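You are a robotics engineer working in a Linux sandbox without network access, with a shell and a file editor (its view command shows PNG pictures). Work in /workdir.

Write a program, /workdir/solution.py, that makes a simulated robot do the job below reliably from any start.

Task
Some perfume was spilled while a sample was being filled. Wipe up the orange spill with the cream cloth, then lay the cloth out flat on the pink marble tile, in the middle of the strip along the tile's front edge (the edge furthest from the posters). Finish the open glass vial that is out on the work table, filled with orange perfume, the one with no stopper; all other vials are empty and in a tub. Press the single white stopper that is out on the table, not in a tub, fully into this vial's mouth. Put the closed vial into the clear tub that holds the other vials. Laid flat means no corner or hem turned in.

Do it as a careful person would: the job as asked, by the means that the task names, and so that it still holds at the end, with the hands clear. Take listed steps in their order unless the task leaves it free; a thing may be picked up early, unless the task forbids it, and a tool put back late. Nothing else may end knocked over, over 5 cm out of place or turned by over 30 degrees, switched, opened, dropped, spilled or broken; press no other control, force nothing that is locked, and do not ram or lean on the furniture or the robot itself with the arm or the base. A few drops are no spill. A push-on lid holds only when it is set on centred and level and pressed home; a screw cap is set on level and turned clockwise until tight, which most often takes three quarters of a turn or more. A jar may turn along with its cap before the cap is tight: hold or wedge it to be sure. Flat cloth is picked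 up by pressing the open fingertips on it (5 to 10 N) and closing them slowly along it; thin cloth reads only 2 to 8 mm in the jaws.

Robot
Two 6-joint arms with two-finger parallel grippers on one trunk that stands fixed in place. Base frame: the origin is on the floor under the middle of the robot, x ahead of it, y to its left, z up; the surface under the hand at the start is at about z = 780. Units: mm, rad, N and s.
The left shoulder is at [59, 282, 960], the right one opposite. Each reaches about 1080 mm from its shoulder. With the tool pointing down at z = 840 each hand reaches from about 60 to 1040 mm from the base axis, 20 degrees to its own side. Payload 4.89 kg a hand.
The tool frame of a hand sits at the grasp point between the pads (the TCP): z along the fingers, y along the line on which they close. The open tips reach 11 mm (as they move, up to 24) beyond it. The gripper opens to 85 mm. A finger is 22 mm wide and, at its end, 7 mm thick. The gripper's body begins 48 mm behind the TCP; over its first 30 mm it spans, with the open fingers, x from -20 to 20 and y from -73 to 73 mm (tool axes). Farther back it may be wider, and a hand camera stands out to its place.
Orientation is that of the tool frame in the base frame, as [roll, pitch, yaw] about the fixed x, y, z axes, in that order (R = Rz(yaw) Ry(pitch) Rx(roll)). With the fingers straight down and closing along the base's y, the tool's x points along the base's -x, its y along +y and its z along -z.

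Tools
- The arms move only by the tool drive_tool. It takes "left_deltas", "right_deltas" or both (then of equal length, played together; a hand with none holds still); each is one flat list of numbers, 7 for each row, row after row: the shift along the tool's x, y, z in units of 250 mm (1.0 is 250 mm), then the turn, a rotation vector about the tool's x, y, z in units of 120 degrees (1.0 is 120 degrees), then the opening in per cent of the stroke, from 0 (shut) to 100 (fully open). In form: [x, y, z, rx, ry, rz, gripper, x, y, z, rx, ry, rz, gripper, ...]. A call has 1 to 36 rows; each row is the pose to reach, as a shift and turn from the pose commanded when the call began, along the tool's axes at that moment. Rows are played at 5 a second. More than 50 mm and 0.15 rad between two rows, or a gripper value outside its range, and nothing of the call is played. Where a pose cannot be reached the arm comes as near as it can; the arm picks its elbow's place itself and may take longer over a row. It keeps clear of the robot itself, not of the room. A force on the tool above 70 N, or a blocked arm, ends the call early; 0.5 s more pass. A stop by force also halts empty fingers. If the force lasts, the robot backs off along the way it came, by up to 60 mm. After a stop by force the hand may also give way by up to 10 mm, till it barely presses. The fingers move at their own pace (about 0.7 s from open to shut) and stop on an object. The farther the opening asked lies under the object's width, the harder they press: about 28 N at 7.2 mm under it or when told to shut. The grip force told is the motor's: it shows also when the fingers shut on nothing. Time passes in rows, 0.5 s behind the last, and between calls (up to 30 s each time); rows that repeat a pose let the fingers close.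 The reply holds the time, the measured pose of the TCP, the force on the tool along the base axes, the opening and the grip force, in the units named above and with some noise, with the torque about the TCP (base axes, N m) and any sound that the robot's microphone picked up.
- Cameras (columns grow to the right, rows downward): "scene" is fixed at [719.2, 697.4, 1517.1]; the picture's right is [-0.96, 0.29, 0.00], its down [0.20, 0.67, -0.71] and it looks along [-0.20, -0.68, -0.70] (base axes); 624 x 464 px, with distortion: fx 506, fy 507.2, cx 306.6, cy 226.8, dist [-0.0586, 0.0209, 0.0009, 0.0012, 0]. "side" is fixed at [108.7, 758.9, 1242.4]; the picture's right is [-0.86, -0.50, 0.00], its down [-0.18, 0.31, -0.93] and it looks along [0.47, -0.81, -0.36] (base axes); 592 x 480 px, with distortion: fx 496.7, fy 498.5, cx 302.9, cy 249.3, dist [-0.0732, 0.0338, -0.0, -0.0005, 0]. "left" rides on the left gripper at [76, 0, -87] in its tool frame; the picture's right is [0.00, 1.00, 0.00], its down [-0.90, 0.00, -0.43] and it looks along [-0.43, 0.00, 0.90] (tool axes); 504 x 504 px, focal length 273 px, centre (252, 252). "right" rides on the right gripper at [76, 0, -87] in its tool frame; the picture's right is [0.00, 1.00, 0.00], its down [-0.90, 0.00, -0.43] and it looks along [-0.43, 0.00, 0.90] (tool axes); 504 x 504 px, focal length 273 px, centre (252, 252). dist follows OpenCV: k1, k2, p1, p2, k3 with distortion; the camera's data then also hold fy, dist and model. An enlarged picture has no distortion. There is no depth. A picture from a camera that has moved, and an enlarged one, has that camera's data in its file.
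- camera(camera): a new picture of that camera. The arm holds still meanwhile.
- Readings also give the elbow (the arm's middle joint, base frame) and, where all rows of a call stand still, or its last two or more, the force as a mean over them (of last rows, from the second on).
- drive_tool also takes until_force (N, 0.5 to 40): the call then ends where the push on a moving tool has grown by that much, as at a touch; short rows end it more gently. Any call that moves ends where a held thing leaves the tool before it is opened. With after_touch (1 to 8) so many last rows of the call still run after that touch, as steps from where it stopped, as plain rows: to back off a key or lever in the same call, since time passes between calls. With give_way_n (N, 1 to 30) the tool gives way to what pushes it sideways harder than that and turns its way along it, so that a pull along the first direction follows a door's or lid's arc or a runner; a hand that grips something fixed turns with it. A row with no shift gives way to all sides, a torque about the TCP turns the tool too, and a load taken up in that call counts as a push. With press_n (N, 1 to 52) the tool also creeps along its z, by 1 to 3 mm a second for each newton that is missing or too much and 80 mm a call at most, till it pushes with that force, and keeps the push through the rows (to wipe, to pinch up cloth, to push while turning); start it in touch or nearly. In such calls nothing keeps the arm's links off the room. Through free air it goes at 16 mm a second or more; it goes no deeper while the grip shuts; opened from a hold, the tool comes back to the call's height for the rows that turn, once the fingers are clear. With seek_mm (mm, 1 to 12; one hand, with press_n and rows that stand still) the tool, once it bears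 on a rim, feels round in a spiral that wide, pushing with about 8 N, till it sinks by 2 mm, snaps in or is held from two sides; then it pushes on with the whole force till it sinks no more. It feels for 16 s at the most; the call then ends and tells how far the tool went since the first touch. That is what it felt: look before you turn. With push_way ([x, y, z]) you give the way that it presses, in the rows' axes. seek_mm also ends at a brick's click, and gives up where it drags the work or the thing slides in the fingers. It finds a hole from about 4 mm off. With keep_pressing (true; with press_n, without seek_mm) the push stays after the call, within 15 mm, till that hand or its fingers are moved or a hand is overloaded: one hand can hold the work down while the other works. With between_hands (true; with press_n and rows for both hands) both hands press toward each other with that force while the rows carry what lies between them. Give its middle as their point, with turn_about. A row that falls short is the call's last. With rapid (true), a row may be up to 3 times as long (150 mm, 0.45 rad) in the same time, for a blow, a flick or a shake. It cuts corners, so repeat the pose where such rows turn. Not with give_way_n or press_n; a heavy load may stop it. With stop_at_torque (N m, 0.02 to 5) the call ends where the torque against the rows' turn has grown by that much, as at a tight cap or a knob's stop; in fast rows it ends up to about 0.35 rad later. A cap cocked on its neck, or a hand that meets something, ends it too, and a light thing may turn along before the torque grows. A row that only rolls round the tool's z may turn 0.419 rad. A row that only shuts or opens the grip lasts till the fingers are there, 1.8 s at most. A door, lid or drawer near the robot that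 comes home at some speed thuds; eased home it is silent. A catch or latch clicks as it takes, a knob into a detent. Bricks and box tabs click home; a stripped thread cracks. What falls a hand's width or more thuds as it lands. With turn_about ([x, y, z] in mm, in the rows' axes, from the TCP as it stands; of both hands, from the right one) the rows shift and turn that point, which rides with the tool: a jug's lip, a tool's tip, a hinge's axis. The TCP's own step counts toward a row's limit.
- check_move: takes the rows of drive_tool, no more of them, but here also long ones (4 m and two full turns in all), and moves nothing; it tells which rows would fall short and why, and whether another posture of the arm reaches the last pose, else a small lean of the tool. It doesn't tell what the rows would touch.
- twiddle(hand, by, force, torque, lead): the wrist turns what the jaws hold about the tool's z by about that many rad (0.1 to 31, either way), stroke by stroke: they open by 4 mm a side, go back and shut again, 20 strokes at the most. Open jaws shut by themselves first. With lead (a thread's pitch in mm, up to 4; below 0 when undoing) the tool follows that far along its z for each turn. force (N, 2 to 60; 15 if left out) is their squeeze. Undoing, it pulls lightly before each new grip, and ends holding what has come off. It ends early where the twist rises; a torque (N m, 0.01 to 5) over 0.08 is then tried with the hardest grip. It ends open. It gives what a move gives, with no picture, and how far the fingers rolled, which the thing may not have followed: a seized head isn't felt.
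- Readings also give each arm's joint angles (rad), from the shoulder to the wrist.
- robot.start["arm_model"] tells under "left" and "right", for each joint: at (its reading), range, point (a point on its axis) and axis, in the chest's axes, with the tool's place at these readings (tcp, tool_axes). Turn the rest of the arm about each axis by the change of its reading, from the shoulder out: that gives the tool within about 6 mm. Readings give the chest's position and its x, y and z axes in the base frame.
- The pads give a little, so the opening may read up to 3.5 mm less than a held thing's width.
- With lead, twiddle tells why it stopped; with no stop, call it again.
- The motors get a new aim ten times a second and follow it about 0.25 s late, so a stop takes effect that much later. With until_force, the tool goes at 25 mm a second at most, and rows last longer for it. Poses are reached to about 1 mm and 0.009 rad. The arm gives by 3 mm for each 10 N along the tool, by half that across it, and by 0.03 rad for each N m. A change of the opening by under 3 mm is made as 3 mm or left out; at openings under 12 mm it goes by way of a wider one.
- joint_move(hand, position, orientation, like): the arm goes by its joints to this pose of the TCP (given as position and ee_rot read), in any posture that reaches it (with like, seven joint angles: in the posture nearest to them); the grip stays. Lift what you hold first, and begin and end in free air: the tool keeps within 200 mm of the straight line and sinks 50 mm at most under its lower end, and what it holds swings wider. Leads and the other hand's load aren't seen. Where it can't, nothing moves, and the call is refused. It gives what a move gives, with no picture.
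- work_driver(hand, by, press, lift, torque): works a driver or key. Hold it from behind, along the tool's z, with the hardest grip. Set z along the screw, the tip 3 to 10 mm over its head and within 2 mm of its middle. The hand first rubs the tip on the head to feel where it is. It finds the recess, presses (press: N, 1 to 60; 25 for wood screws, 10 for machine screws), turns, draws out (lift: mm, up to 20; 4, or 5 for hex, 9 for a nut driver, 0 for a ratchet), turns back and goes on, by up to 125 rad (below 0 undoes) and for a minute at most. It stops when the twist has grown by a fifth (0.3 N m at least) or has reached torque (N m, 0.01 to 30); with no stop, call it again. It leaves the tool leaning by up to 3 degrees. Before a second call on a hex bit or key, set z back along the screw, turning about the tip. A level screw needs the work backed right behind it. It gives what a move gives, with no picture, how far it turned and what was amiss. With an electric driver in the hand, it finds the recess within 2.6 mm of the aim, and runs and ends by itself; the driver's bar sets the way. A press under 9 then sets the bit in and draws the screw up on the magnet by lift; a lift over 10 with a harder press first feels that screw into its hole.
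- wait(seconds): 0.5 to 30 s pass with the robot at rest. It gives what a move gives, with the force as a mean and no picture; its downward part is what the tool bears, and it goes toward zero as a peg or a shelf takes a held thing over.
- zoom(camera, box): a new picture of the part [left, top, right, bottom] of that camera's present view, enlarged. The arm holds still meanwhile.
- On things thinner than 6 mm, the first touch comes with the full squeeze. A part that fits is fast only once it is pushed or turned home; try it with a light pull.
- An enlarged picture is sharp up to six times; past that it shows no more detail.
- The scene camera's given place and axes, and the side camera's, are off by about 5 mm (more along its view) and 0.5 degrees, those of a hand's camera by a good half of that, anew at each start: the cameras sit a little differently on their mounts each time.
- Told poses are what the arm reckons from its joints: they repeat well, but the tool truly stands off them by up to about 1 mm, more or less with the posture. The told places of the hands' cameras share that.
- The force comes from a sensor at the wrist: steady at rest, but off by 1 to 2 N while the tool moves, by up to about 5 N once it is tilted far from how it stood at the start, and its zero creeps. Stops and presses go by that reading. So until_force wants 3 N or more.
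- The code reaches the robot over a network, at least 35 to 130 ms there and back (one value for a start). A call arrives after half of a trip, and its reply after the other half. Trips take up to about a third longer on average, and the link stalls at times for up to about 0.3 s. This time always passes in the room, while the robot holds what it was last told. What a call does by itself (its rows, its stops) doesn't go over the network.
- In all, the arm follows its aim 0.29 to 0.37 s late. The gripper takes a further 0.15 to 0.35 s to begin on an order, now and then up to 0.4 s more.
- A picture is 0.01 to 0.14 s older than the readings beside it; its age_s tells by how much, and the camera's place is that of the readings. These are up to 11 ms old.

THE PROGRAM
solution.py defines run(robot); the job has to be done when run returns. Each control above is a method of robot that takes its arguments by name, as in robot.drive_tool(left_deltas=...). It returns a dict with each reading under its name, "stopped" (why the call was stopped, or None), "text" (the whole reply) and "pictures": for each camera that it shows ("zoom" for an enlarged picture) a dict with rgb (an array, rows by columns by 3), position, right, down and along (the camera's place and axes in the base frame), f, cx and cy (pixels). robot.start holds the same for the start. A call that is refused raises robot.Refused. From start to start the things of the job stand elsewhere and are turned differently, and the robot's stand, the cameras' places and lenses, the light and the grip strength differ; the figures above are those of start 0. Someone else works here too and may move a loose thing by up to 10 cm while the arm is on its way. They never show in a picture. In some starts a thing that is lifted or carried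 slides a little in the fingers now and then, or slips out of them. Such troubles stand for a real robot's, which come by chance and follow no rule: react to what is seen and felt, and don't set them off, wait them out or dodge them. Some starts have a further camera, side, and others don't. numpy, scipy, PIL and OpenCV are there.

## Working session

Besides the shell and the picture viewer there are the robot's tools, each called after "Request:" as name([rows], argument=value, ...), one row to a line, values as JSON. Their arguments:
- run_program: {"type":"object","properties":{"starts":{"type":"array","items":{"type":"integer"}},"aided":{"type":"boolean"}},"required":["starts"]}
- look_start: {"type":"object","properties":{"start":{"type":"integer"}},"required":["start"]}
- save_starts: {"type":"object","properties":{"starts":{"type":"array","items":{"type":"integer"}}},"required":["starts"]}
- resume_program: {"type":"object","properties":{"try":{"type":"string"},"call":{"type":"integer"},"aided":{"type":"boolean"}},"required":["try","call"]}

Start 0 reads:
time: 0.0
left_position: [483.7, 283.5, 1127.4]
left_ee_rot: [-3.142, -0.002, 3.141]
left_force: [0.0, 0.0, 0.0]
left_torque: [0.0, 0.0, 0.0]
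left_grip_width: 85.2
left_grip_force: 0.1
left_joint angles: [0.005, -0.159, 0.0, 1.756, 1.595, 1.571, 0.005]
left_elbow: [-7.2, 412.9, 1380.0]
right_position: [551.5, -99.3, 1115.8]
right_ee_rot: [3.142, 0.0, -3.141]
right_force: [0.0, 0.0, 0.0]
right_torque: [0.0, 0.0, 0.0]
right_grip_width: 85.2
right_grip_force: 0.1
right_joint angles: [0.347, 0.188, 0.0, 1.433, 1.621, 1.571, 0.347]
right_elbow: [132.9, -386.0, 1376.9]
chest position: [-0.1, -0.1, 960.1]
chest axes: [[1.0, 0.0, 0.0], [0.0, 1.0, 0.0], [0.0, 0.0, 1.0]]
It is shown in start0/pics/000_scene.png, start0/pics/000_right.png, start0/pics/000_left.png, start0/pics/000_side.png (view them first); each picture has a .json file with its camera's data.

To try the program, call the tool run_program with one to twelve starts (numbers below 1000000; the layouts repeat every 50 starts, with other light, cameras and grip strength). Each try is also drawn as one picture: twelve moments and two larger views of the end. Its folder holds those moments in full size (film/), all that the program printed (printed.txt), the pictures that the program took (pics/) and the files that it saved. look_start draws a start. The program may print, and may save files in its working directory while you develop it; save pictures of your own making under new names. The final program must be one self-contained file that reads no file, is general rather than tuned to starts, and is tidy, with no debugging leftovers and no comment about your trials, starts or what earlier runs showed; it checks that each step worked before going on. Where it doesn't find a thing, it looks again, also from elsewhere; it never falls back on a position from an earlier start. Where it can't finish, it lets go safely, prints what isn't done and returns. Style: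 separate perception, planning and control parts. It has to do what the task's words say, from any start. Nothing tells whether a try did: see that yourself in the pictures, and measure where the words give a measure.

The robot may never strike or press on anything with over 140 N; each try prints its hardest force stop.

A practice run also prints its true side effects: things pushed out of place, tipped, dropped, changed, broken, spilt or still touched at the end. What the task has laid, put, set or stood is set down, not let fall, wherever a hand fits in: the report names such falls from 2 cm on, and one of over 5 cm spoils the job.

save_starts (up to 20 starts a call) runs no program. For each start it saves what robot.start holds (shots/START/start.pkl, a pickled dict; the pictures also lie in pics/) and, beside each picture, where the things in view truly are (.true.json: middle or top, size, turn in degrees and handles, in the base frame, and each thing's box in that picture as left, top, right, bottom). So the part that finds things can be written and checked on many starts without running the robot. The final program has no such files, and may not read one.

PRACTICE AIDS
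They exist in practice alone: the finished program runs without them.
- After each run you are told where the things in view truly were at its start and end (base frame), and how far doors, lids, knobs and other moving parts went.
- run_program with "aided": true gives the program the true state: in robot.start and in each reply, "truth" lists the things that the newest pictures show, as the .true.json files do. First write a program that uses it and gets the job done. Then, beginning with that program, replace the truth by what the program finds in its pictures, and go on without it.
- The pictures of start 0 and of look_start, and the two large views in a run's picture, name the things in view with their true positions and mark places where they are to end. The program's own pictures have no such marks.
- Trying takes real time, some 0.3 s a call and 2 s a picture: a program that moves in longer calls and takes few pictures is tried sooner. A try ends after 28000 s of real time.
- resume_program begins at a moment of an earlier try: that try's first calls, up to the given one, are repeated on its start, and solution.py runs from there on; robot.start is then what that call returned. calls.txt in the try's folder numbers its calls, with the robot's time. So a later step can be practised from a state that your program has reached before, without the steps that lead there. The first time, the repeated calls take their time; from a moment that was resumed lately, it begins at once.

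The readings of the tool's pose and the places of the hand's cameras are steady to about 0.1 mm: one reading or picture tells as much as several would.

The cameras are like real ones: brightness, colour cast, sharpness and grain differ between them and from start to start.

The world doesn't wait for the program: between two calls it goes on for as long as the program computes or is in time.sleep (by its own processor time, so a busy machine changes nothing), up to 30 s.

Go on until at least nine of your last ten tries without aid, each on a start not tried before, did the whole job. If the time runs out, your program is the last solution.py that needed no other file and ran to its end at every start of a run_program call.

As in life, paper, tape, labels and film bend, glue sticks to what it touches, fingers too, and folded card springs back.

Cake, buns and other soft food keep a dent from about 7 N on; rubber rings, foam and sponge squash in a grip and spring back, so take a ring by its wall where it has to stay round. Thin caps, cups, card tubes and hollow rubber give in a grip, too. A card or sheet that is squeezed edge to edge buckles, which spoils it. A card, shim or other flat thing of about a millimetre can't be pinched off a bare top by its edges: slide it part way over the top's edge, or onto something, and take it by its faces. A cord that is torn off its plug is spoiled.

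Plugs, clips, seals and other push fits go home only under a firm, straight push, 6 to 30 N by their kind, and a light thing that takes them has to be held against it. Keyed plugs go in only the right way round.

```bash
cd /workdir; ls -laR . | head -50; cat start0/pics/*.json; nproc; free -g; python3 -c "import cv2, numpy, scipy; print(cv2.__version__, numpy.__version__, scipy.__version__)"
```

```text
.:
total 16
drwxr-xr-x  4 agent agent 4096 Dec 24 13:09 .
drwxr-xr-x 22 root  root  4096 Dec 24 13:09 ..
drwxr-xr-x  2 agent agent 4096 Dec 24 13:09 pics
drwxr-xr-x  3 agent agent 4096 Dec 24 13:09 start0

./pics:
total 8
drwxr-xr-x 2 agent agent 4096 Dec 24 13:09 .
drwxr-xr-x 4 agent agent 4096 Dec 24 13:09 ..

./start0:
total 12
drwxr-xr-x 3 agent agent 4096 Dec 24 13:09 .
drwxr-xr-x 4 agent agent 4096 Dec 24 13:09 ..
drwxr-xr-x 2 agent agent 4096 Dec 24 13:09 pics

./start0/pics:
total 1456
drwxr-xr-x 2 agent agent   4096 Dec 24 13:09 .
drwxr-xr-x 3 agent agent   4096 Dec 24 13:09 ..
-rw-r--r-- 1 agent agent    194 Jan  1  1970 000_left.json
-rw-r--r-- 1 agent agent 384818 Jan  1  1970 000_left.png
-rw-r--r-- 1 agent agent    192 Jan  1  1970 000_right.json
-rw-r--r-- 1 agent agent 318913 Jan  1  1970 000_right.png
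-rw-r--r-- 1 agent agent    274 Jan  1  1970 000_scene.json
-rw-r--r-- 1 agent agent 393037 Jan  1  1970 000_scene.png
-rw-r--r-- 1 agent agent    272 Jan  1  1970 000_side.json
-rw-r--r-- 1 agent agent 367979 Jan  1  1970 000_side.png
{"position": [407.1, 283.9, 1214.1], "right": [-0.0001, 1.0, 0.0006], "down": [0.9036, -0.0002, 0.4283], "along": [0.4283, 0.0005, -0.9036], "f": 272.8, "cx": 252.0, "cy": 252.0, "age_s": 0.031}{"position": [474.5, -99.3, 1201.4], "right": [-0.0004, 1.0, 0.0015], "down": [0.9034, -0.0004, 0.429], "along": [0.429, 0.0015, -0.9034], "f": 272.8, "cx": 252.0, "cy": 252.0, "age_s": 0.045}{"position": [719.2, 697.4, 1517.1], "right": [-0.9583, 0.2857, 0.0], "down": [0.2005, 0.6724, -0.7125], "along": [-0.2036, -0.6828, -0.7016], "f": 506.0, "cx": 306.6, "cy": 226.8, "fy": 507.2, "dist": [-0.0586, 0.0209, 0.0009, 0.0012, 0], "model": "radial", "age_s": 0.049}{"position": [108.7, 758.9, 1242.4], "right": [-0.8634, -0.5046, 0.0], "down": [-0.1824, 0.312, -0.9324], "along": [0.4705, -0.805, -0.3614], "f": 496.7, "cx": 302.9, "cy": 249.3, "fy": 498.5, "dist": [-0.0732, 0.0338, -0.0, -0.0005, 0], "model": "radial", "age_s": 0.016}2
               total        used        free      shared  buff/cache   available
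Mem:               3           0           3           0           0           3
Swap:              0           0           0
4.12.0 2.3.5 1.16.1
```

View /workdir/start0/pics/000_scene.png

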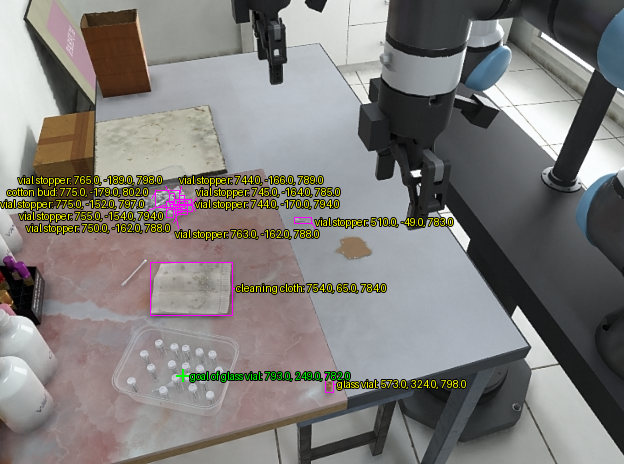

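View /workdir/start0/pics/000_right.png

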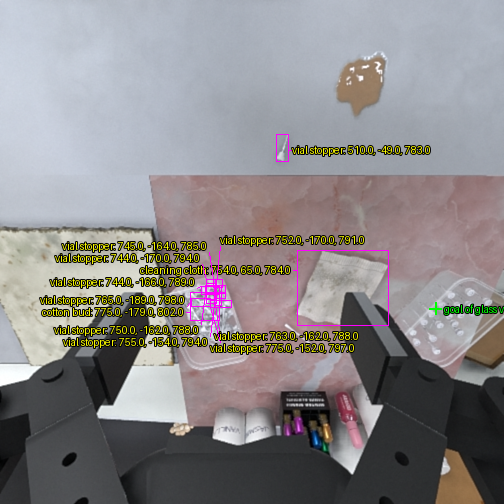

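View /workdir/start0/pics/000_left.png

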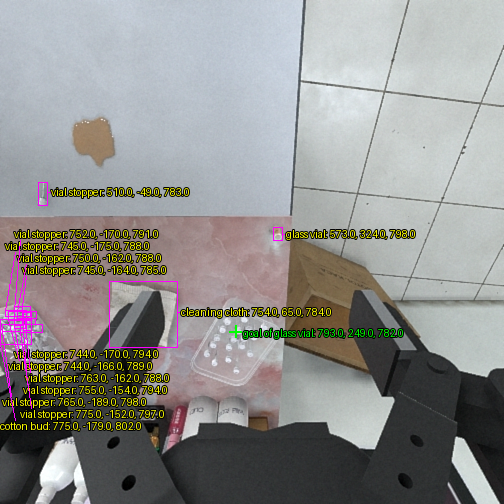

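View /workdir/start0/pics/000_side.png

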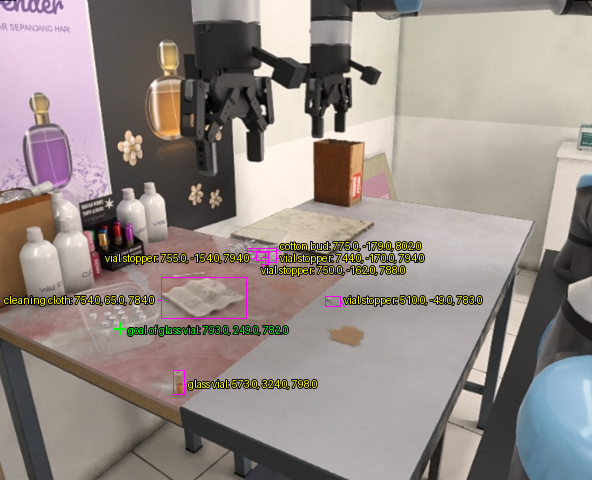

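Request:
save_starts(starts=[0,1,2,3,4,5,6,7,8,9,10,11,12,13,14,15,16,17,18,19])

```text
shots/0: start.pkl, pics/000_scene.true.json, pics/000_right.true.json, pics/000_left.true.json, pics/000_side.true.json
shots/1: start.pkl, pics/000_scene.true.json, pics/000_right.true.json, pics/000_left.true.json, pics/000_side.true.json
shots/2: start.pkl, pics/000_scene.true.json, pics/000_right.true.json, pics/000_left.true.json, pics/000_side.true.json
shots/3: start.pkl, pics/000_scene.true.json, pics/000_right.true.json, pics/000_left.true.json, pics/000_side.true.json
shots/4: start.pkl, pics/000_scene.true.json, pics/000_right.true.json, pics/000_left.true.json, pics/000_side.true.json
shots/5: start.pkl, pics/000_scene.true.json, pics/000_right.true.json, pics/000_left.true.json, pics/000_side.true.json
shots/6: start.pkl, pics/000_scene.true.json, pics/000_right.true.json, pics/000_left.true.json, pics/000_side.true.json
shots/7: start.pkl, pics/000_scene.true.json, pics/000_right.true.json, pics/000_left.true.json, pics/000_side.true.json
shots/8: start.pkl, pics/000_scene.true.json, pics/000_right.true.json, pics/000_left.true.json, pics/000_side.true.json
shots/9: start.pkl, pics/000_scene.true.json, pics/000_right.true.json, pics/000_left.true.json, pics/000_side.true.json
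shots/10: start.pkl, pics/000_scene.true.json, pics/000_right.true.json, pics/000_left.true.json, pics/000_side.true.json
shots/11: start.pkl, pics/000_scene.true.json, pics/000_right.true.json, pics/000_left.true.json, pics/000_side.true.json
shots/12: start.pkl, pics/000_scene.true.json, pics/000_right.true.json, pics/000_left.true.json, pics/000_side.true.json
shots/13: start.pkl, pics/000_scene.true.json, pics/000_right.true.json, pics/000_left.true.json, pics/000_side.true.json
shots/14: start.pkl, pics/000_scene.true.json, pics/000_right.true.json, pics/000_left.true.json, pics/000_side.true.json
shots/15: start.pkl, pics/000_scene.true.json, pics/000_right.true.json, pics/000_left.true.json, pics/000_side.true.json
shots/16: start.pkl, pics/000_scene.true.json, pics/000_right.true.json, pics/000_left.true.json, pics/000_side.true.json
shots/17: start.pkl, pics/000_scene.true.json, pics/000_right.true.json, pics/000_left.true.json, pics/000_side.true.json
shots/18: start.pkl, pics/000_scene.true.json, pics/000_right.true.json, pics/000_left.true.json, pics/000_side.true.json
shots/19: start.pkl, pics/000_scene.true.json, pics/000_right.true.json, pics/000_left.true.json, pics/000_side.true.json
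```

```bash
cd /workdir; ls shots/0 shots/0/pics; cat shots/0/pics/000_scene.true.json; echo; python3 -c "
import pickle
d=pickle.load(open('shots/0/start.pkl','rb'))
for k,v in d.items():
    if k=='pictures':
        for c,p in v.items(): print(c,{a:(b if a!='rgb' else b.shape) for a,b in p.items()})
    else: print(k,v)
"
```

```text
shots/0:
pics
start.pkl

shots/0/pics:
000_left.json
000_left.png
000_left.true.json
000_right.json
000_right.png
000_right.true.json
000_scene.json
000_scene.png
000_scene.true.json
000_side.json
000_side.png
000_side.true.json
{"time_s": 0.0, "things": [{"name": "cleaning cloth", "centre": [754.0, 65.0, 784.0], "corners": [[833.0, 104.0, 786.0], [701.0, 141.0, 785.0], [673.0, 24.0, 783.0], [806.0, -10.0, 784.0]], "top_z": 789.0, "own_corners": [[701.0, 141.0, 785.0], [673.0, 24.0, 783.0], [806.0, -10.0, 784.0], [833.0, 104.0, 786.0]], "lies_open": 0.98, "box": [150, 262, 232, 315]}, {"name": "pink tile front edge", "top": [630.0, 50.0, 780.0], "size": [520.0, 140.0], "yaw": -90.0}, {"name": "glass vial", "centre": [573.0, 324.0, 798.0], "size": [12.0, 12.0, 36.0], "yaw": 55.0, "tilt": 0, "foot_top_z": [780.0, 816.0], "box": [325, 374, 333, 392]}, {"name": "vial tub", "top": [793.0, 249.0, 782.0], "size": [86.0, 138.0], "yaw": 62.0}, {"name": "vial stopper", "centre": [510.0, -49.0, 783.0], "size": [12.0, 12.0, 36.0], "yaw": 54.0, "tilt": 82, "foot_top_z": [773.0, 793.0], "box": [294, 217, 311, 223]}, {"name": "vial stopper", "centre": [744.0, -170.0, 794.0], "size": [12.0, 12.0, 36.0], "yaw": -130.0, "tilt": 113, "foot_top_z": [779.0, 808.0], "box": [174, 199, 191, 205]}, {"name": "vial stopper", "centre": [745.0, -164.0, 785.0], "size": [12.0, 12.0, 36.0], "yaw": -127.0, "tilt": 81, "foot_top_z": [774.0, 796.0], "box": [177, 204, 192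, 211]}, {"name": "vial stopper", "centre": [744.0, -166.0, 789.0], "size": [12.0, 12.0, 36.0], "yaw": -145.0, "tilt": 68, "foot_top_z": [775.0, 803.0], "box": [179, 195, 184, 207]}, {"name": "vial stopper", "centre": [750.0, -162.0, 788.0], "size": [12.0, 12.0, 36.0], "yaw": -173.0, "tilt": 93, "foot_top_z": [779.0, 796.0], "box": [177, 201, 187, 214]}, {"name": "vial stopper", "centre": [763.0, -162.0, 788.0], "size": [12.0, 12.0, 36.0], "yaw": -118.0, "tilt": 77, "foot_top_z": [777.0, 799.0], "box": [175, 207, 181, 212]}, {"name": "vial stopper", "centre": [755.0, -154.0, 794.0], "size": [12.0, 12.0, 36.0], "yaw": -103.0, "tilt": 77, "foot_top_z": [784.0, 805.0], "box": [170, 204, 187, 209]}, {"name": "vial stopper", "centre": [765.0, -189.0, 798.0], "size": [12.0, 12.0, 36.0], "yaw": -152.0, "tilt": 75, "foot_top_z": [786.0, 810.0], "box": [169, 193, 174, 202]}, {"name": "vial stopper", "centre": [745.0, -175.0, 788.0], "size": [12.0, 12.0, 36.0], "yaw": -4.0, "tilt": 92, "foot_top_z": [779.0, 796.0]}, {"name": "vial stopper", "centre": [752.0, -170.0, 791.0], "size": [12.0, 12.0, 36.0], "yaw": -58.0, "tilt": 80, "foot_top_z": [780.0, 802.0]}, {"name": "vial stopper", "centre": [775.0, -152.0, 797.0], "size": [12.0, 12.0, 36.0], "yaw": 11.0, "tilt": 105, "foot_top_z": [785.0, 809.0], "box": [166, 201, 173, 217]}, {"name": "cotton bud", "centre": [775.0, -179.0, 802.0], "size": [72.0, 4.0, 5.0], "yaw": -138.0, "tilt": 108, "foot_top_z": [795.0, 809.0], "box": [155, 190, 179, 207]}]}
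stopped None
text time: 0.0
left_position: [483.7, 283.5, 1127.4]
left_ee_rot: [-3.142, -0.002, 3.141]
left_force: [0.0, 0.0, 0.0]
left_torque: [0.0, 0.0, 0.0]
left_grip_width: 85.2
left_grip_force: 0.1
left_joint angles: [0.005, -0.159, 0.0, 1.756, 1.595, 1.571, 0.005]
left_elbow: [-7.2, 412.9, 1380.0]
right_position: [551.5, -99.3, 1115.8]
right_ee_rot: [3.142, 0.0, -3.141]
right_force: [0.0, 0.0, 0.0]
right_torque: [0.0, 0.0, 0.0]
right_grip_width: 85.2
right_grip_force: 0.1
right_joint angles: [0.347, 0.188, 0.0, 1.433, 1.621, 1.571, 0.347]
right_elbow: [132.9, -386.0, 1376.9]
chest position: [-0.1, -0.1, 960.1]
chest axes: [[1.0, 0.0, 0.0], [0.0, 1.0, 0.0], [0.0, 0.0, 1.0]]
time 0.0
left_position [483.7, 283.5, 1127.4]
left_ee_rot [-3.142, -0.002, 3.141]
left_force [0.0, 0.0, 0.0]
left_torque [0.0, 0.0, 0.0]
left_grip_width 85.2
left_grip_force 0.1
left_joint angles [0.005, -0.159, 0.0, 1.756, 1.595, 1.571, 0.005]
left_elbow [-7.2, 412.9, 1380.0]
right_position [551.5, -99.3, 1115.8]
right_ee_rot [3.142, 0.0, -3.141]
right_force [0.0, 0.0, 0.0]
right_torque [0.0, 0.0, 0.0]
right_grip_width 85.2
right_grip_force 0.1
right_joint angles [0.347, 0.188, 0.0, 1.433, 1.621, 1.571, 0.347]
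right_elbow [132.9, -386.0, 1376.9]
chest position [-0.1, -0.1, 960.1]
chest axes [[1.0, 0.0, 0.0], [0.0, 1.0, 0.0], [0.0, 0.0, 1.0]]
scene {'position': array([ 719.2,  697.4, 1517.1]), 'right': array([-0.9583,  0.2857,  0.    ]), 'down': array([ 0.2005,  0.6724, -0.7125]), 'along': array([-0.2036, -0.6828, -0.7016]), 'f': 506.0, 'cx': 306.6, 'cy': 226.8, 'fy': 507.2, 'dist': array([-0.0586,  0.0209,  0.0009,  0.0012,  0.    ]), 'model': 'radial', 'age_s': 0.049, 'rgb': (464, 624, 3)}
right {'position': array([ 474.5,  -99.3, 1201.4]), 'right': array([-4.0e-04,  1.0e+00,  1.5e-03]), 'down': array([ 9.034e-01, -4.000e-04,  4.290e-01]), 'along': array([ 0.429 ,  0.0015, -0.9034]), 'f': 272.8, 'cx': 252.0, 'cy': 252.0, 'age_s': 0.045, 'rgb': (504, 504, 3)}
left {'position': array([ 407.1,  283.9, 1214.1]), 'right': array([-1.e-04,  1.e+00,  6.e-04]), 'down': array([ 9.036e-01, -2.000e-04,  4.283e-01]), 'along': array([ 4.283e-01,  5.000e-04, -9.036e-01]), 'f': 272.8, 'cx': 252.0, 'cy': 252.0, 'age_s': 0.031, 'rgb': (504, 504, 3)}
side {'position': array([ 108.7,  758.9, 1242.4]), 'right': array([-0.8634, -0.5046,  0.    ]), 'down': array([-0.1824,  0.312 , -0.9324]), 'along': array([ 0.4705, -0.805 , -0.3614]), 'f': 496.7, 'cx': 302.9, 'cy': 249.3, 'fy': 498.5, 'dist': array([-0.0732,  0.0338, -0.    , -0.0005,  0.    ]), 'model': 'radial', 'age_s': 0.016, 'rgb': (480, 592, 3)}
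arm_model {'left': {'at': [0.00576, -0.159, 0.0, 1.7558, 1.59575, 1.57045, 0.00524], 'range': [[-2.96706, 2.96706], [-1.65806, 1.95477], [0.0, 0.0], [0.03491, 2.86234], [-1.15192, 4.76475], [-2.96706, 2.96706], [-3.05433, 3.05433]], 'point': [[60.0, 420.0, 0.0], [59.2, 282.0, 0.0], [59.2, 282.0, 0.0], [-7.3, 413.4, 419.6], [384.5, 411.1, 409.5], [383.8, 284.1, 409.5], [483.7, 283.5, 309.4]], 'axis': [[0.0, 0.0, -1.0], [0.0057, 1.0, 0.0], [0.0, 0.0, 0.0], [0.0057, 1.0, 0.0], [-0.0057, -1.0, 0.0], [1.0, -0.0057, -0.001], [0.001, 0.0004, 1.0]], 'slides': [False, False, False, False, False, False, False], 'tcp': [483.6, 283.5, 167.3], 'tool_axes': [[-1.0, 0.0005, 0.001], [0.0005, 1.0, -0.0004], [-0.001, -0.0004, -1.0]]}, 'right': {'at': [0.34767, 0.18884, 0.0, 1.43222, 1.62106, 1.57045, 0.34767], 'range': [[-2.96706, 2.96706], [-1.65806, 1.95477], [0.0, 0.0], [0.03491, 2.86234], [-1.15192, 4.76475], [-2.96706, 2.96706], [-3.05433, 3.05433]], 'point': [[60.0, -420.0, 0.0], [13.0, -290.3, 0.0], [13.0, -290.3, 0.0], [132.6, -386.2, 417.4], [500.7, -252.9, 397.8], [457.4, -133.5, 397.8], [551.4, -99.4, 297.8]], 'axis': [[0.0, 0.0, 1.0], [-0.3407, 0.9402, 0.0], [0.0, 0.0, 0.0], [-0.3407, 0.9402, 0.0], [0.3407, -0.9402, 0.0], [-0.9402, -0.3407, 0.0], [-0.0002, 0.0004, -1.0]], 'slides': [False, False, False, False, False, False, False], 'tcp': [551.4, -99.3, 155.7], 'tool_axes': [[-1.0, 0.0, 0.0002], [0.0, 1.0, 0.0004], [-0.0002, 0.0004, -1.0]]}}
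```

Request:
save_starts(starts=[20,21,22,23,24,25,26,27,28,29,30,31,32,33,34,35,36,37,38,39])

```text
shots/20: start.pkl, pics/000_scene.true.json, pics/000_right.true.json, pics/000_left.true.json, pics/000_side.true.json
shots/21: start.pkl, pics/000_scene.true.json, pics/000_right.true.json, pics/000_left.true.json, pics/000_side.true.json
shots/22: start.pkl, pics/000_scene.true.json, pics/000_right.true.json, pics/000_left.true.json, pics/000_side.true.json
shots/23: start.pkl, pics/000_scene.true.json, pics/000_right.true.json, pics/000_left.true.json, pics/000_side.true.json
shots/24: start.pkl, pics/000_scene.true.json, pics/000_right.true.json, pics/000_left.true.json, pics/000_side.true.json
shots/25: start.pkl, pics/000_scene.true.json, pics/000_right.true.json, pics/000_left.true.json, pics/000_side.true.json
shots/26: start.pkl, pics/000_scene.true.json, pics/000_right.true.json, pics/000_left.true.json, pics/000_side.true.json
shots/27: start.pkl, pics/000_scene.true.json, pics/000_right.true.json, pics/000_left.true.json, pics/000_side.true.json
shots/28: start.pkl, pics/000_scene.true.json, pics/000_right.true.json, pics/000_left.true.json, pics/000_side.true.json
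shots/29: start.pkl, pics/000_scene.true.json, pics/000_right.true.json, pics/000_left.true.json, pics/000_side.true.json
shots/30: start.pkl, pics/000_scene.true.json, pics/000_right.true.json, pics/000_left.true.json, pics/000_side.true.json
shots/31: start.pkl, pics/000_scene.true.json, pics/000_right.true.json, pics/000_left.true.json, pics/000_side.true.json
shots/32: start.pkl, pics/000_scene.true.json, pics/000_right.true.json, pics/000_left.true.json, pics/000_side.true.json
shots/33: start.pkl, pics/000_scene.true.json, pics/000_right.true.json, pics/000_left.true.json, pics/000_side.true.json
shots/34: start.pkl, pics/000_scene.true.json, pics/000_right.true.json, pics/000_left.true.json, pics/000_side.true.json
shots/35: start.pkl, pics/000_scene.true.json, pics/000_right.true.json, pics/000_left.true.json, pics/000_side.true.json
shots/36: start.pkl, pics/000_scene.true.json, pics/000_right.true.json, pics/000_left.true.json, pics/000_side.true.json
shots/37: start.pkl, pics/000_scene.true.json, pics/000_right.true.json, pics/000_left.true.json, pics/000_side.true.json
shots/38: start.pkl, pics/000_scene.true.json, pics/000_right.true.json, pics/000_left.true.json, pics/000_side.true.json
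shots/39: start.pkl, pics/000_scene.true.json, pics/000_right.true.json, pics/000_left.true.json, pics/000_side.true.json
```

```bash
cd /workdir; mkdir -p dev view; cat > dev/summ.py <<'E'
import json,pickle,glob,sys
import numpy as np
for s in range(40):
    d=pickle.load(open(f'shots/{s}/start.pkl','rb'))
    th={}
    st=[]
    for f in sorted(glob.glob(f'shots/{s}/pics/*.true.json')):
        for t in json.load(open(f))['things']:
            if t['name']=='vial stopper':
                if t['centre'] not in [x['centre'] for x in st]: st.append(t)
            else: th[t['name']]=t
    c=np.median([x['centre'] for x in st],axis=0)
    lone=max(st,key=lambda x:np.linalg.norm(np.array(x['centre'])-c))
    cl=th.get('cleaning cloth')
    cc=np.array(cl['own_corners'])
    e1=cc[1]-cc[0]; e2=cc[2]-cc[1]
    print(s,list(d['pictures']).__len__(),'cloth',cl['centre'],round(np.degrees(np.arctan2(e1[1],e1[0]))),round(np.linalg.norm(e1)),round(np.linalg.norm(e2)),cl['lies_open'],cl['top_z'],'| edge',th['pink tile front edge']['top'],th['pink tile front edge']['yaw'],'| vial',th.get('glass vial',{}).get('centre'),'| tub',th['vial tub']['top'],th['vial tub']['yaw'],'| stop',lone['centre'],lone['yaw'],lone['tilt'],'| stub',c, [k for k in th if k not in('cleaning cloth','pink tile front edge','glass vial','vial tub','cotton bud')])
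E
python3 dev/summ.py
python3 - <<'E'
import pickle
for s in range(0,40):
    d=pickle.load(open(f'/workdir/shots/{s}/start.pkl','rb'))
    print(s,d['left_position'],d['right_position'],d['chest position'],d['pictures']['scene']['position'],d['pictures']['scene']['rgb'].shape, d['pictures']['left']['rgb'].shape,d['pictures']['left']['f'])
E
```

```text
0 4 cloth [754.0, 65.0, 784.0] -103 120 137 0.98 789.0 | edge [630.0, 50.0, 780.0] -90.0 | vial [573.0, 324.0, 798.0] | tub [793.0, 249.0, 782.0] 62.0 | stop [510.0, -49.0, 783.0] 54.0 82 | stub [ 750. -164.  789.] []
1 4 cloth [804.0, 65.0, 784.0] -103 120 137 0.98 789.0 | edge [680.0, 50.0, 780.0] -90.0 | vial [695.0, 143.0, 798.0] | tub [852.0, 266.0, 782.0] 13.0 | stop [560.0, -49.0, 783.0] 54.0 82 | stub [ 801. -168.  788.] []
2 4 cloth [804.0, 15.0, 784.0] -103 120 137 0.98 789.0 | edge [680.0, 0.0, 780.0] -90.0 | vial [820.0, 211.0, 800.0] | tub [859.0, 226.0, 782.0] 149.0 | stop [560.0, -99.0, 783.0] 54.0 82 | stub [831. 211. 804.] []
3 4 cloth [804.0, -35.0, 784.0] -103 120 137 0.98 789.0 | edge [680.0, -50.0, 780.0] -90.0 | vial [850.0, 73.0, 800.0] | tub [911.0, 110.0, 782.0] -88.0 | stop [560.0, -149.0, 783.0] 54.0 82 | stub [865.5 118.  804. ] []
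4 4 cloth [754.0, 65.0, 784.0] -103 120 137 0.98 789.0 | edge [630.0, 50.0, 780.0] -90.0 | vial [332.0, 69.0, 798.0] | tub [754.0, 270.0, 782.0] -110.0 | stop [699.0, 304.0, 804.0] 166.0 0 | stub [ 744.5 -165.   788.5] []
5 4 cloth [804.0, -35.0, 784.0] -103 120 137 0.98 789.0 | edge [680.0, -50.0, 780.0] -90.0 | vial [686.0, 145.0, 800.0] | tub [755.0, 142.0, 782.0] 114.0 | stop [795.0, -275.0, 788.0] -4.0 92 | stub [732. 107. 804.] []
6 4 cloth [804.0, 15.0, 784.0] -103 120 137 0.98 789.0 | edge [680.0, 0.0, 780.0] -90.0 | vial [570.0, 41.0, 798.0] | tub [921.0, 206.0, 782.0] -8.0 | stop [892.0, 254.0, 804.0] 147.0 0 | stub [ 806.5 -155.5  791.5] []
7 4 cloth [804.0, 65.0, 784.0] -103 120 137 0.98 789.0 | edge [680.0, 50.0, 780.0] -90.0 | vial [781.0, 310.0, 800.0] | tub [806.0, 278.0, 782.0] -82.0 | stop [749.0, 235.0, 804.0] 157.0 0 | stub [781. 286. 804.] []
8 4 cloth [804.0, 65.0, 784.0] -103 120 137 0.98 789.0 | edge [680.0, 50.0, 780.0] -90.0 | vial [680.0, 310.0, 800.0] | tub [716.0, 262.0, 782.0] -106.0 | stop [647.0, 246.0, 804.0] 133.0 0 | stub [701. 269. 804.] []
9 4 cloth [804.0, -35.0, 784.0] -103 120 137 0.98 789.0 | edge [680.0, -50.0, 780.0] -90.0 | vial [733.0, -137.0, 798.0] | tub [950.0, 138.0, 782.0] 5.0 | stop [815.0, -323.0, 785.0] -85.0 81 | stub [ 805. -289.  788.] []
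10 4 cloth [754.0, -35.0, 784.0] -103 120 137 0.98 789.0 | edge [630.0, -50.0, 780.0] -90.0 | vial [579.0, -65.0, 798.0] | tub [677.0, 169.0, 782.0] -19.0 | stop [510.0, -149.0, 783.0] 54.0 82 | stub [ 751.5 -272.5  788. ] []
11 4 cloth [854.0, -35.0, 784.0] -103 120 137 0.98 789.0 | edge [730.0, -50.0, 780.0] -90.0 | vial [737.0, 152.0, 800.0] | tub [785.0, 180.0, 782.0] 80.0 | stop [610.0, -149.0, 783.0] 54.0 82 | stub [744. 180. 804.] []
12 4 cloth [754.0, 65.0, 784.0] -103 120 137 0.98 789.0 | edge [630.0, 50.0, 780.0] -90.0 | vial [575.0, 183.0, 798.0] | tub [861.0, 264.0, 782.0] 116.0 | stop [510.0, -49.0, 783.0] 54.0 82 | stub [ 751. -168.  788.] []
13 4 cloth [804.0, 15.0, 784.0] -103 120 137 0.98 789.0 | edge [680.0, 0.0, 780.0] -90.0 | vial [703.0, 230.0, 800.0] | tub [766.0, 232.0, 782.0] 82.0 | stop [709.0, 271.0, 804.0] 89.0 0 | stub [735.  237.5 804. ] []
14 4 cloth [854.0, -35.0, 784.0] -103 120 137 0.98 789.0 | edge [730.0, -50.0, 780.0] -90.0 | vial [765.0, 130.0, 800.0] | tub [807.0, 139.0, 782.0] -88.0 | stop [856.0, -306.0, 788.0] -111.0 92 | stub [765. 102. 804.] []
15 4 cloth [804.0, 15.0, 784.0] -103 120 137 0.98 789.0 | edge [680.0, 0.0, 780.0] -90.0 | vial [574.0, 20.0, 798.0] | tub [758.0, 198.0, 782.0] 61.0 | stop [560.0, -99.0, 783.0] 54.0 82 | stub [ 803. -231.  788.] []
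16 4 cloth [804.0, 15.0, 784.0] -103 120 137 0.98 789.0 | edge [680.0, 0.0, 780.0] -90.0 | vial [845.0, 283.0, 800.0] | tub [878.0, 220.0, 782.0] 179.0 | stop [794.0, -221.0, 794.0] -130.0 113 | stub [845. 199. 804.] []
17 4 cloth [854.0, 15.0, 784.0] -103 120 137 0.98 789.0 | edge [730.0, 0.0, 780.0] -90.0 | vial [795.0, 170.0, 800.0] | tub [834.0, 227.0, 782.0] 172.0 | stop [610.0, -99.0, 783.0] 54.0 82 | stub [813.  217.5 804. ] []
18 4 cloth [804.0, 15.0, 784.0] -103 120 137 0.98 789.0 | edge [680.0, 0.0, 780.0] -90.0 | vial [726.0, 220.0, 800.0] | tub [768.0, 225.0, 782.0] -93.0 | stop [704.0, 194.0, 804.0] 146.0 0 | stub [749. 231. 804.] []
19 4 cloth [804.0, 15.0, 784.0] -103 120 137 0.98 789.0 | edge [680.0, 0.0, 780.0] -90.0 | vial [791.0, 213.0, 800.0] | tub [814.0, 179.0, 782.0] 71.0 | stop [782.0, 152.0, 804.0] -23.0 0 | stub [778.5 192.  804. ] []
20 4 cloth [854.0, 15.0, 784.0] -103 120 137 0.98 789.0 | edge [730.0, 0.0, 780.0] -90.0 | vial [729.0, -93.0, 798.0] | tub [960.0, 227.0, 782.0] 61.0 | stop [610.0, -99.0, 783.0] 54.0 82 | stub [ 851. -218.  788.] []
21 4 cloth [854.0, 65.0, 784.0] -103 120 137 0.98 789.0 | edge [730.0, 50.0, 780.0] -90.0 | vial [901.0, 312.0, 800.0] | tub [938.0, 288.0, 782.0] 69.0 | stop [610.0, -49.0, 783.0] 54.0 82 | stub [896.5 297.5 804. ] []
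22 4 cloth [804.0, 15.0, 784.0] -103 120 137 0.98 789.0 | edge [680.0, 0.0, 780.0] -90.0 | vial [625.0, 31.0, 798.0] | tub [861.0, 220.0, 782.0] 38.0 | stop [560.0, -99.0, 783.0] 54.0 82 | stub [ 801.  -218.   788.5] []
23 4 cloth [804.0, 15.0, 784.0] -103 120 137 0.98 789.0 | edge [680.0, 0.0, 780.0] -90.0 | vial [711.0, 243.0, 800.0] | tub [729.0, 212.0, 782.0] -62.0 | stop [750.0, 263.0, 804.0] 93.0 0 | stub [711. 222. 804.] []
24 4 cloth [804.0, 15.0, 784.0] -103 120 137 0.98 789.0 | edge [680.0, 0.0, 780.0] -90.0 | vial [723.0, 187.0, 800.0] | tub [759.0, 207.0, 782.0] 157.0 | stop [751.0, 278.0, 804.0] 36.0 0 | stub [742. 192. 804.] []
25 4 cloth [754.0, -35.0, 784.0] -103 120 137 0.98 789.0 | edge [630.0, -50.0, 780.0] -90.0 | vial [646.0, 189.0, 800.0] | tub [695.0, 149.0, 782.0] 41.0 | stop [677.0, 216.0, 804.0] 48.0 0 | stub [671. 170. 804.] []
26 4 cloth [854.0, 15.0, 784.0] -103 120 137 0.98 789.0 | edge [730.0, 0.0, 780.0] -90.0 | vial [852.0, 261.0, 800.0] | tub [869.0, 222.0, 782.0] -165.0 | stop [610.0, -99.0, 783.0] 54.0 82 | stub [853.5 218.5 804. ] []
27 4 cloth [804.0, -35.0, 784.0] -103 120 137 0.98 789.0 | edge [680.0, -50.0, 780.0] -90.0 | vial [735.0, 168.0, 800.0] | tub [775.0, 176.0, 782.0] 139.0 | stop [789.0, 246.0, 804.0] 19.0 0 | stub [754. 168. 804.] []
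28 4 cloth [804.0, -35.0, 784.0] -103 120 137 0.98 789.0 | edge [680.0, -50.0, 780.0] -90.0 | vial [711.0, 139.0, 800.0] | tub [745.0, 166.0, 782.0] -61.0 | stop [560.0, -149.0, 783.0] 54.0 82 | stub [708.5 155.5 804. ] []
29 4 cloth [804.0, 15.0, 784.0] -103 120 137 0.98 789.0 | edge [680.0, 0.0, 780.0] -90.0 | vial [743.0, 177.0, 800.0] | tub [811.0, 198.0, 782.0] -102.0 | stop [794.0, -221.0, 794.0] -130.0 113 | stub [794. 200. 804.] []
30 4 cloth [754.0, -35.0, 784.0] -103 120 137 0.98 789.0 | edge [630.0, -50.0, 780.0] -90.0 | vial [436.0, 115.0, 798.0] | tub [877.0, 186.0, 782.0] -3.0 | stop [844.0, 231.0, 804.0] 152.0 0 | stub [ 760.  -201.5  796. ] []
31 4 cloth [804.0, 15.0, 784.0] -103 120 137 0.98 789.0 | edge [680.0, 0.0, 780.0] -90.0 | vial [772.0, 188.0, 800.0] | tub [834.0, 196.0, 782.0] 88.0 | stop [773.0, 229.0, 804.0] 95.0 0 | stub [ 794.  -215.   791.5] []
32 4 cloth [804.0, -35.0, 784.0] -103 120 137 0.98 789.0 | edge [680.0, -50.0, 780.0] -90.0 | vial [622.0, 144.0, 800.0] | tub [682.0, 182.0, 782.0] -87.0 | stop [560.0, -149.0, 783.0] 54.0 82 | stub [640. 187. 804.] []
33 4 cloth [854.0, 65.0, 784.0] -103 120 137 0.98 789.0 | edge [730.0, 50.0, 780.0] -90.0 | vial [819.0, 304.0, 800.0] | tub [876.0, 285.0, 782.0] -71.0 | stop [844.0, -171.0, 794.0] -130.0 113 | stub [841.  248.5 804. ] []
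34 4 cloth [854.0, 65.0, 784.0] -103 120 137 0.98 789.0 | edge [730.0, 50.0, 780.0] -90.0 | vial [798.0, 299.0, 800.0] | tub [813.0, 263.0, 782.0] 125.0 | stop [798.0, 299.0, 804.0] 142.0 0 | stub [790. 252. 804.] []
35 4 cloth [754.0, 65.0, 784.0] -103 120 137 0.98 789.0 | edge [630.0, 50.0, 780.0] -90.0 | vial [688.0, 273.0, 800.0] | tub [742.0, 260.0, 782.0] 37.0 | stop [510.0, -49.0, 783.0] 54.0 82 | stub [715.5 282.  804. ] []
36 4 cloth [754.0, -35.0, 784.0] -103 120 137 0.98 789.0 | edge [630.0, -50.0, 780.0] -90.0 | vial [668.0, 211.0, 800.0] | tub [712.0, 170.0, 782.0] -96.0 | stop [647.0, 141.0, 804.0] 144.0 0 | stub [682.  171.5 804. ] []
37 4 cloth [854.0, 15.0, 784.0] -103 120 137 0.98 789.0 | edge [730.0, 0.0, 780.0] -90.0 | vial [404.0, 136.0, 798.0] | tub [977.0, 223.0, 782.0] 162.0 | stop [610.0, -99.0, 783.0] 54.0 82 | stub [ 850. -216.  788.] []
38 4 cloth [804.0, -35.0, 784.0] -103 120 137 0.98 789.0 | edge [680.0, -50.0, 780.0] -90.0 | vial [628.0, 240.0, 798.0] | tub [864.0, 161.0, 782.0] -166.0 | stop [560.0, -149.0, 783.0] 54.0 82 | stub [ 801.  -265.   788.5] []
39 4 cloth [754.0, 15.0, 784.0] -103 120 137 0.98 789.0 | edge [630.0, 0.0, 780.0] -90.0 | vial [661.0, -4.0, 798.0] | tub [882.0, 204.0, 782.0] 174.0 | stop [790.0, -248.0, 803.0] -34.0 128 | stub [ 756. -243.  789.] []
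0 [483.7, 283.5, 1127.4] [551.5, -99.3, 1115.8] [-0.1, -0.1, 960.1] [ 719.2  697.4 1517.1] (464, 624, 3) (504, 504, 3) 272.8
1 [561.0, 347.7, 1130.9] [548.9, -112.8, 1090.3] [0.1, 0.1, 959.9] [ 878.2  661.4 1505.5] (464, 624, 3) (504, 504, 3) 272.8
2 [669.1, 298.6, 1056.3] [544.0, -138.5, 1049.7] [-0.1, -0.1, 960.0] [1180.  -116.1 1580.2] (464, 624, 3) (504, 504, 3) 272.8
3 [612.9, 274.0, 1049.6] [523.9, -200.7, 1137.9] [-0.0, 0.0, 960.2] [1102.2  919.7 1588.3] (464, 624, 3) (504, 504, 3) 272.8
4 [546.4, 265.1, 1153.9] [532.2, -175.1, 1097.8] [-0.2, 0.0, 959.9] [ 536.7  765.6 1514.8] (464, 624, 3) (504, 504, 3) 272.8
5 [565.9, 241.9, 1123.4] [608.9, -294.9, 1104.0] [-0.0, 0.1, 960.0] [1163.9  300.7 1429.5] (464, 624, 3) (504, 504, 3) 272.8
6 [631.8, 288.2, 1085.6] [539.3, -153.7, 1068.7] [-0.0, 0.0, 960.0] [ 752.9 -702.7 1462.6] (464, 624, 3) (504, 504, 3) 272.8
7 [681.4, 351.3, 1058.8] [545.5, -128.7, 1109.2] [-0.2, -0.1, 960.0] [1087.8  342.4 1583.7] (464, 624, 3) (504, 504, 3) 272.8
8 [563.5, 292.5, 1099.4] [582.3, -189.9, 1133.5] [0.0, -0.0, 960.2] [1021.  -175.9 1620.7] (464, 624, 3) (504, 504, 3) 272.8
9 [541.7, 143.8, 1153.8] [660.7, -350.2, 1103.6] [-0.2, 0.1, 960.1] [1062.6  421.2 1575.9] (464, 624, 3) (504, 504, 3) 272.8
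10 [520.6, 207.4, 1135.1] [558.3, -286.9, 1060.9] [-0.0, -0.0, 960.1] [1023.9 -467.9 1459. ] (464, 624, 3) (504, 504, 3) 272.8
11 [528.0, 188.4, 1129.2] [536.8, -162.3, 1118.4] [0.0, 0.1, 960.1] [1082.4  245.3 1592. ] (464, 624, 3) (504, 504, 3) 272.8
12 [612.3, 330.6, 1136.3] [548.8, -114.9, 1073.6] [0.1, -0.2, 959.9] [1112.7 -328.6 1557.3] (464, 624, 3) (504, 504, 3) 272.8
13 [659.8, 284.0, 1052.6] [518.3, -213.4, 1113.9] [0.0, -0.0, 959.9] [1125.3 -189.6 1542.2] (464, 624, 3) (504, 504, 3) 272.8
14 [537.9, 158.0, 1108.4] [609.1, -346.5, 1091.4] [0.0, -0.0, 960.1] [1239.1 -374.1 1910.8] (464, 624, 3) (504, 504, 3) 272.8
15 [549.0, 293.2, 1129.1] [634.3, -259.3, 1071.3] [-0.1, -0.0, 960.1] [ 210.5 -363.5 1657.3] (464, 624, 3) (504, 504, 3) 272.8
16 [601.7, 345.9, 1054.9] [614.4, -242.9, 1130.5] [-0.0, -0.0, 959.9] [1111.9  128.7 1636.2] (464, 624, 3) (504, 504, 3) 272.8
17 [561.6, 277.9, 1132.1] [584.4, -276.8, 1146.6] [0.1, 0.1, 960.0] [1192.6  -36.6 1544.2] (464, 624, 3) (504, 504, 3) 272.8
18 [621.0, 256.4, 1076.3] [517.8, -214.0, 1123.4] [0.0, 0.0, 960.0] [1115.6 -256.5 1533.2] (464, 624, 3) (504, 504, 3) 272.8
19 [633.0, 271.8, 1075.5] [666.2, -340.0, 1088.8] [-0.0, 0.1, 960.1] [1097.   479.4 1926.8] (464, 624, 3) (504, 504, 3) 272.8
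20 [609.5, 307.4, 1155.7] [530.1, -181.1, 1057.7] [-0.0, 0.1, 960.1] [ 810.7  707.1 1528.1] (464, 624, 3) (504, 504, 3) 272.8
21 [622.0, 351.5, 1107.8] [467.0, -83.9, 1146.5] [-0.0, 0.1, 960.2] [ 886.9 -578.  1529.9] (464, 624, 3) (504, 504, 3) 272.8
22 [523.4, 200.3, 1125.3] [534.0, -169.8, 1073.9] [0.0, 0.1, 960.2] [ 895.   949.9 1692.6] (464, 624, 3) (504, 504, 3) 272.8
23 [599.8, 344.0, 1072.7] [570.4, -189.7, 1097.7] [-0.1, -0.0, 960.0] [1195.3  391.2 1402.1] (464, 624, 3) (504, 504, 3) 272.8
24 [608.4, 231.3, 1060.0] [562.2, -227.8, 1052.1] [0.1, -0.1, 960.0] [1032.7 -206.8 1619. ] (464, 624, 3) (504, 504, 3) 272.8
25 [524.6, 197.1, 1079.8] [671.4, -389.1, 1089.1] [-0.0, 0.1, 960.0] [1049.2 -508.7 1406.9] (464, 624, 3) (504, 504, 3) 272.8
26 [572.3, 222.0, 1055.8] [517.7, -214.6, 1109.9] [-0.0, -0.1, 960.1] [ 933.9 -433.4 1606.9] (464, 624, 3) (504, 504, 3) 272.8
27 [614.1, 289.5, 1129.7] [520.0, -307.9, 1121.6] [0.1, -0.0, 960.1] [1027.8  222.1 1643.2] (464, 624, 3) (504, 504, 3) 272.8
28 [525.5, 194.9, 1101.5] [532.7, -285.5, 1073.1] [0.0, 0.2, 959.9] [1088.3    6.1 1602.5] (464, 624, 3) (504, 504, 3) 272.8
29 [598.9, 307.9, 1146.8] [602.2, -246.4, 1156.0] [0.0, -0.1, 960.2] [1063.1  130.1 1642.7] (464, 624, 3) (504, 504, 3) 272.8
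30 [574.5, 217.4, 1109.7] [556.9, -209.2, 1138.5] [-0.0, -0.0, 959.9] [ 248.3 -742.8 1401.7] (464, 624, 3) (504, 504, 3) 272.8
31 [513.3, 225.4, 1099.1] [566.0, -250.6, 1111.5] [0.0, 0.1, 959.9] [1097.3 -455.6 1483.5] (464, 624, 3) (504, 504, 3) 272.8
32 [524.1, 198.4, 1151.2] [499.0, -256.2, 1069.2] [0.1, -0.1, 959.9] [ 863.4  551.6 1478.3] (464, 624, 3) (504, 504, 3) 272.8
33 [580.0, 326.9, 1119.6] [544.3, -132.5, 1076.0] [-0.2, -0.0, 960.0] [ 778.2 -563.1 1538.9] (464, 624, 3) (504, 504, 3) 272.8
34 [669.5, 338.5, 1070.7] [546.1, -125.7, 1088.2] [-0.1, -0.1, 960.0] [1104.9    4.  1636.8] (464, 624, 3) (504, 504, 3) 272.8
35 [562.7, 346.7, 1094.3] [550.8, -103.9, 1084.9] [-0.2, 0.1, 960.0] [1063.2  468.7 1452.7] (464, 624, 3) (504, 504, 3) 272.8
36 [539.3, 152.3, 1074.0] [502.5, -247.8, 1093.1] [-0.0, -0.2, 960.0] [ 797.7  481.3 1548.6] (464, 624, 3) (504, 504, 3) 272.8
37 [566.3, 245.5, 1118.5] [536.1, -163.8, 1094.6] [0.1, 0.0, 960.0] [1175.7  249.7 1683.2] (464, 624, 3) (504, 504, 3) 272.8
38 [525.5, 194.4, 1156.1] [604.5, -204.9, 1081.8] [-0.0, 0.1, 960.0] [ 859.8 -679.9 1458.9] (464, 624, 3) (504, 504, 3) 272.8
39 [672.4, 357.8, 1078.0] [663.7, -309.0, 1053.4] [-0.0, 0.1, 960.1] [1146.6  475.1 1448.4] (464, 624, 3) (504, 504, 3) 272.8
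```

```bash
cd /workdir; cat > dev/mont.py <<'E'
import sys,pickle,cv2,numpy as np
def mont(ims,cols,size=None):
    if size: ims=[cv2.resize(i,size,interpolation=cv2.INTER_AREA) for i in ims]
    h=max(i.shape[0] for i in ims); w=max(i.shape[1] for i in ims)
    rows=(len(ims)+cols-1)//cols
    out=np.zeros((rows*h,cols*w,3),np.uint8)
    for k,i in enumerate(ims):
        out[k//cols*h:k//cols*h+i.shape[0],k%cols*w:k%cols*w+i.shape[1]]=i
    return out
if __name__=='__main__':
    cam=sys.argv[1]; ss=[int(x) for x in sys.argv[2:]]
    ims=[]
    for s in ss:
        d=pickle.load(open(f'shots/{s}/start.pkl','rb'))
        im=cv2.cvtColor(d['pictures'][cam]['rgb'],cv2.COLOR_RGB2BGR)
        cv2.putText(im,str(s),(5,20),0,0.7,(0,0,255),2)
        ims.append(im)
    cv2.imwrite('view/m.png',mont(ims,3))
E
python3 dev/mont.py scene 0 1 2 3 4 5 6 7 8
```

```text
(no output)
```

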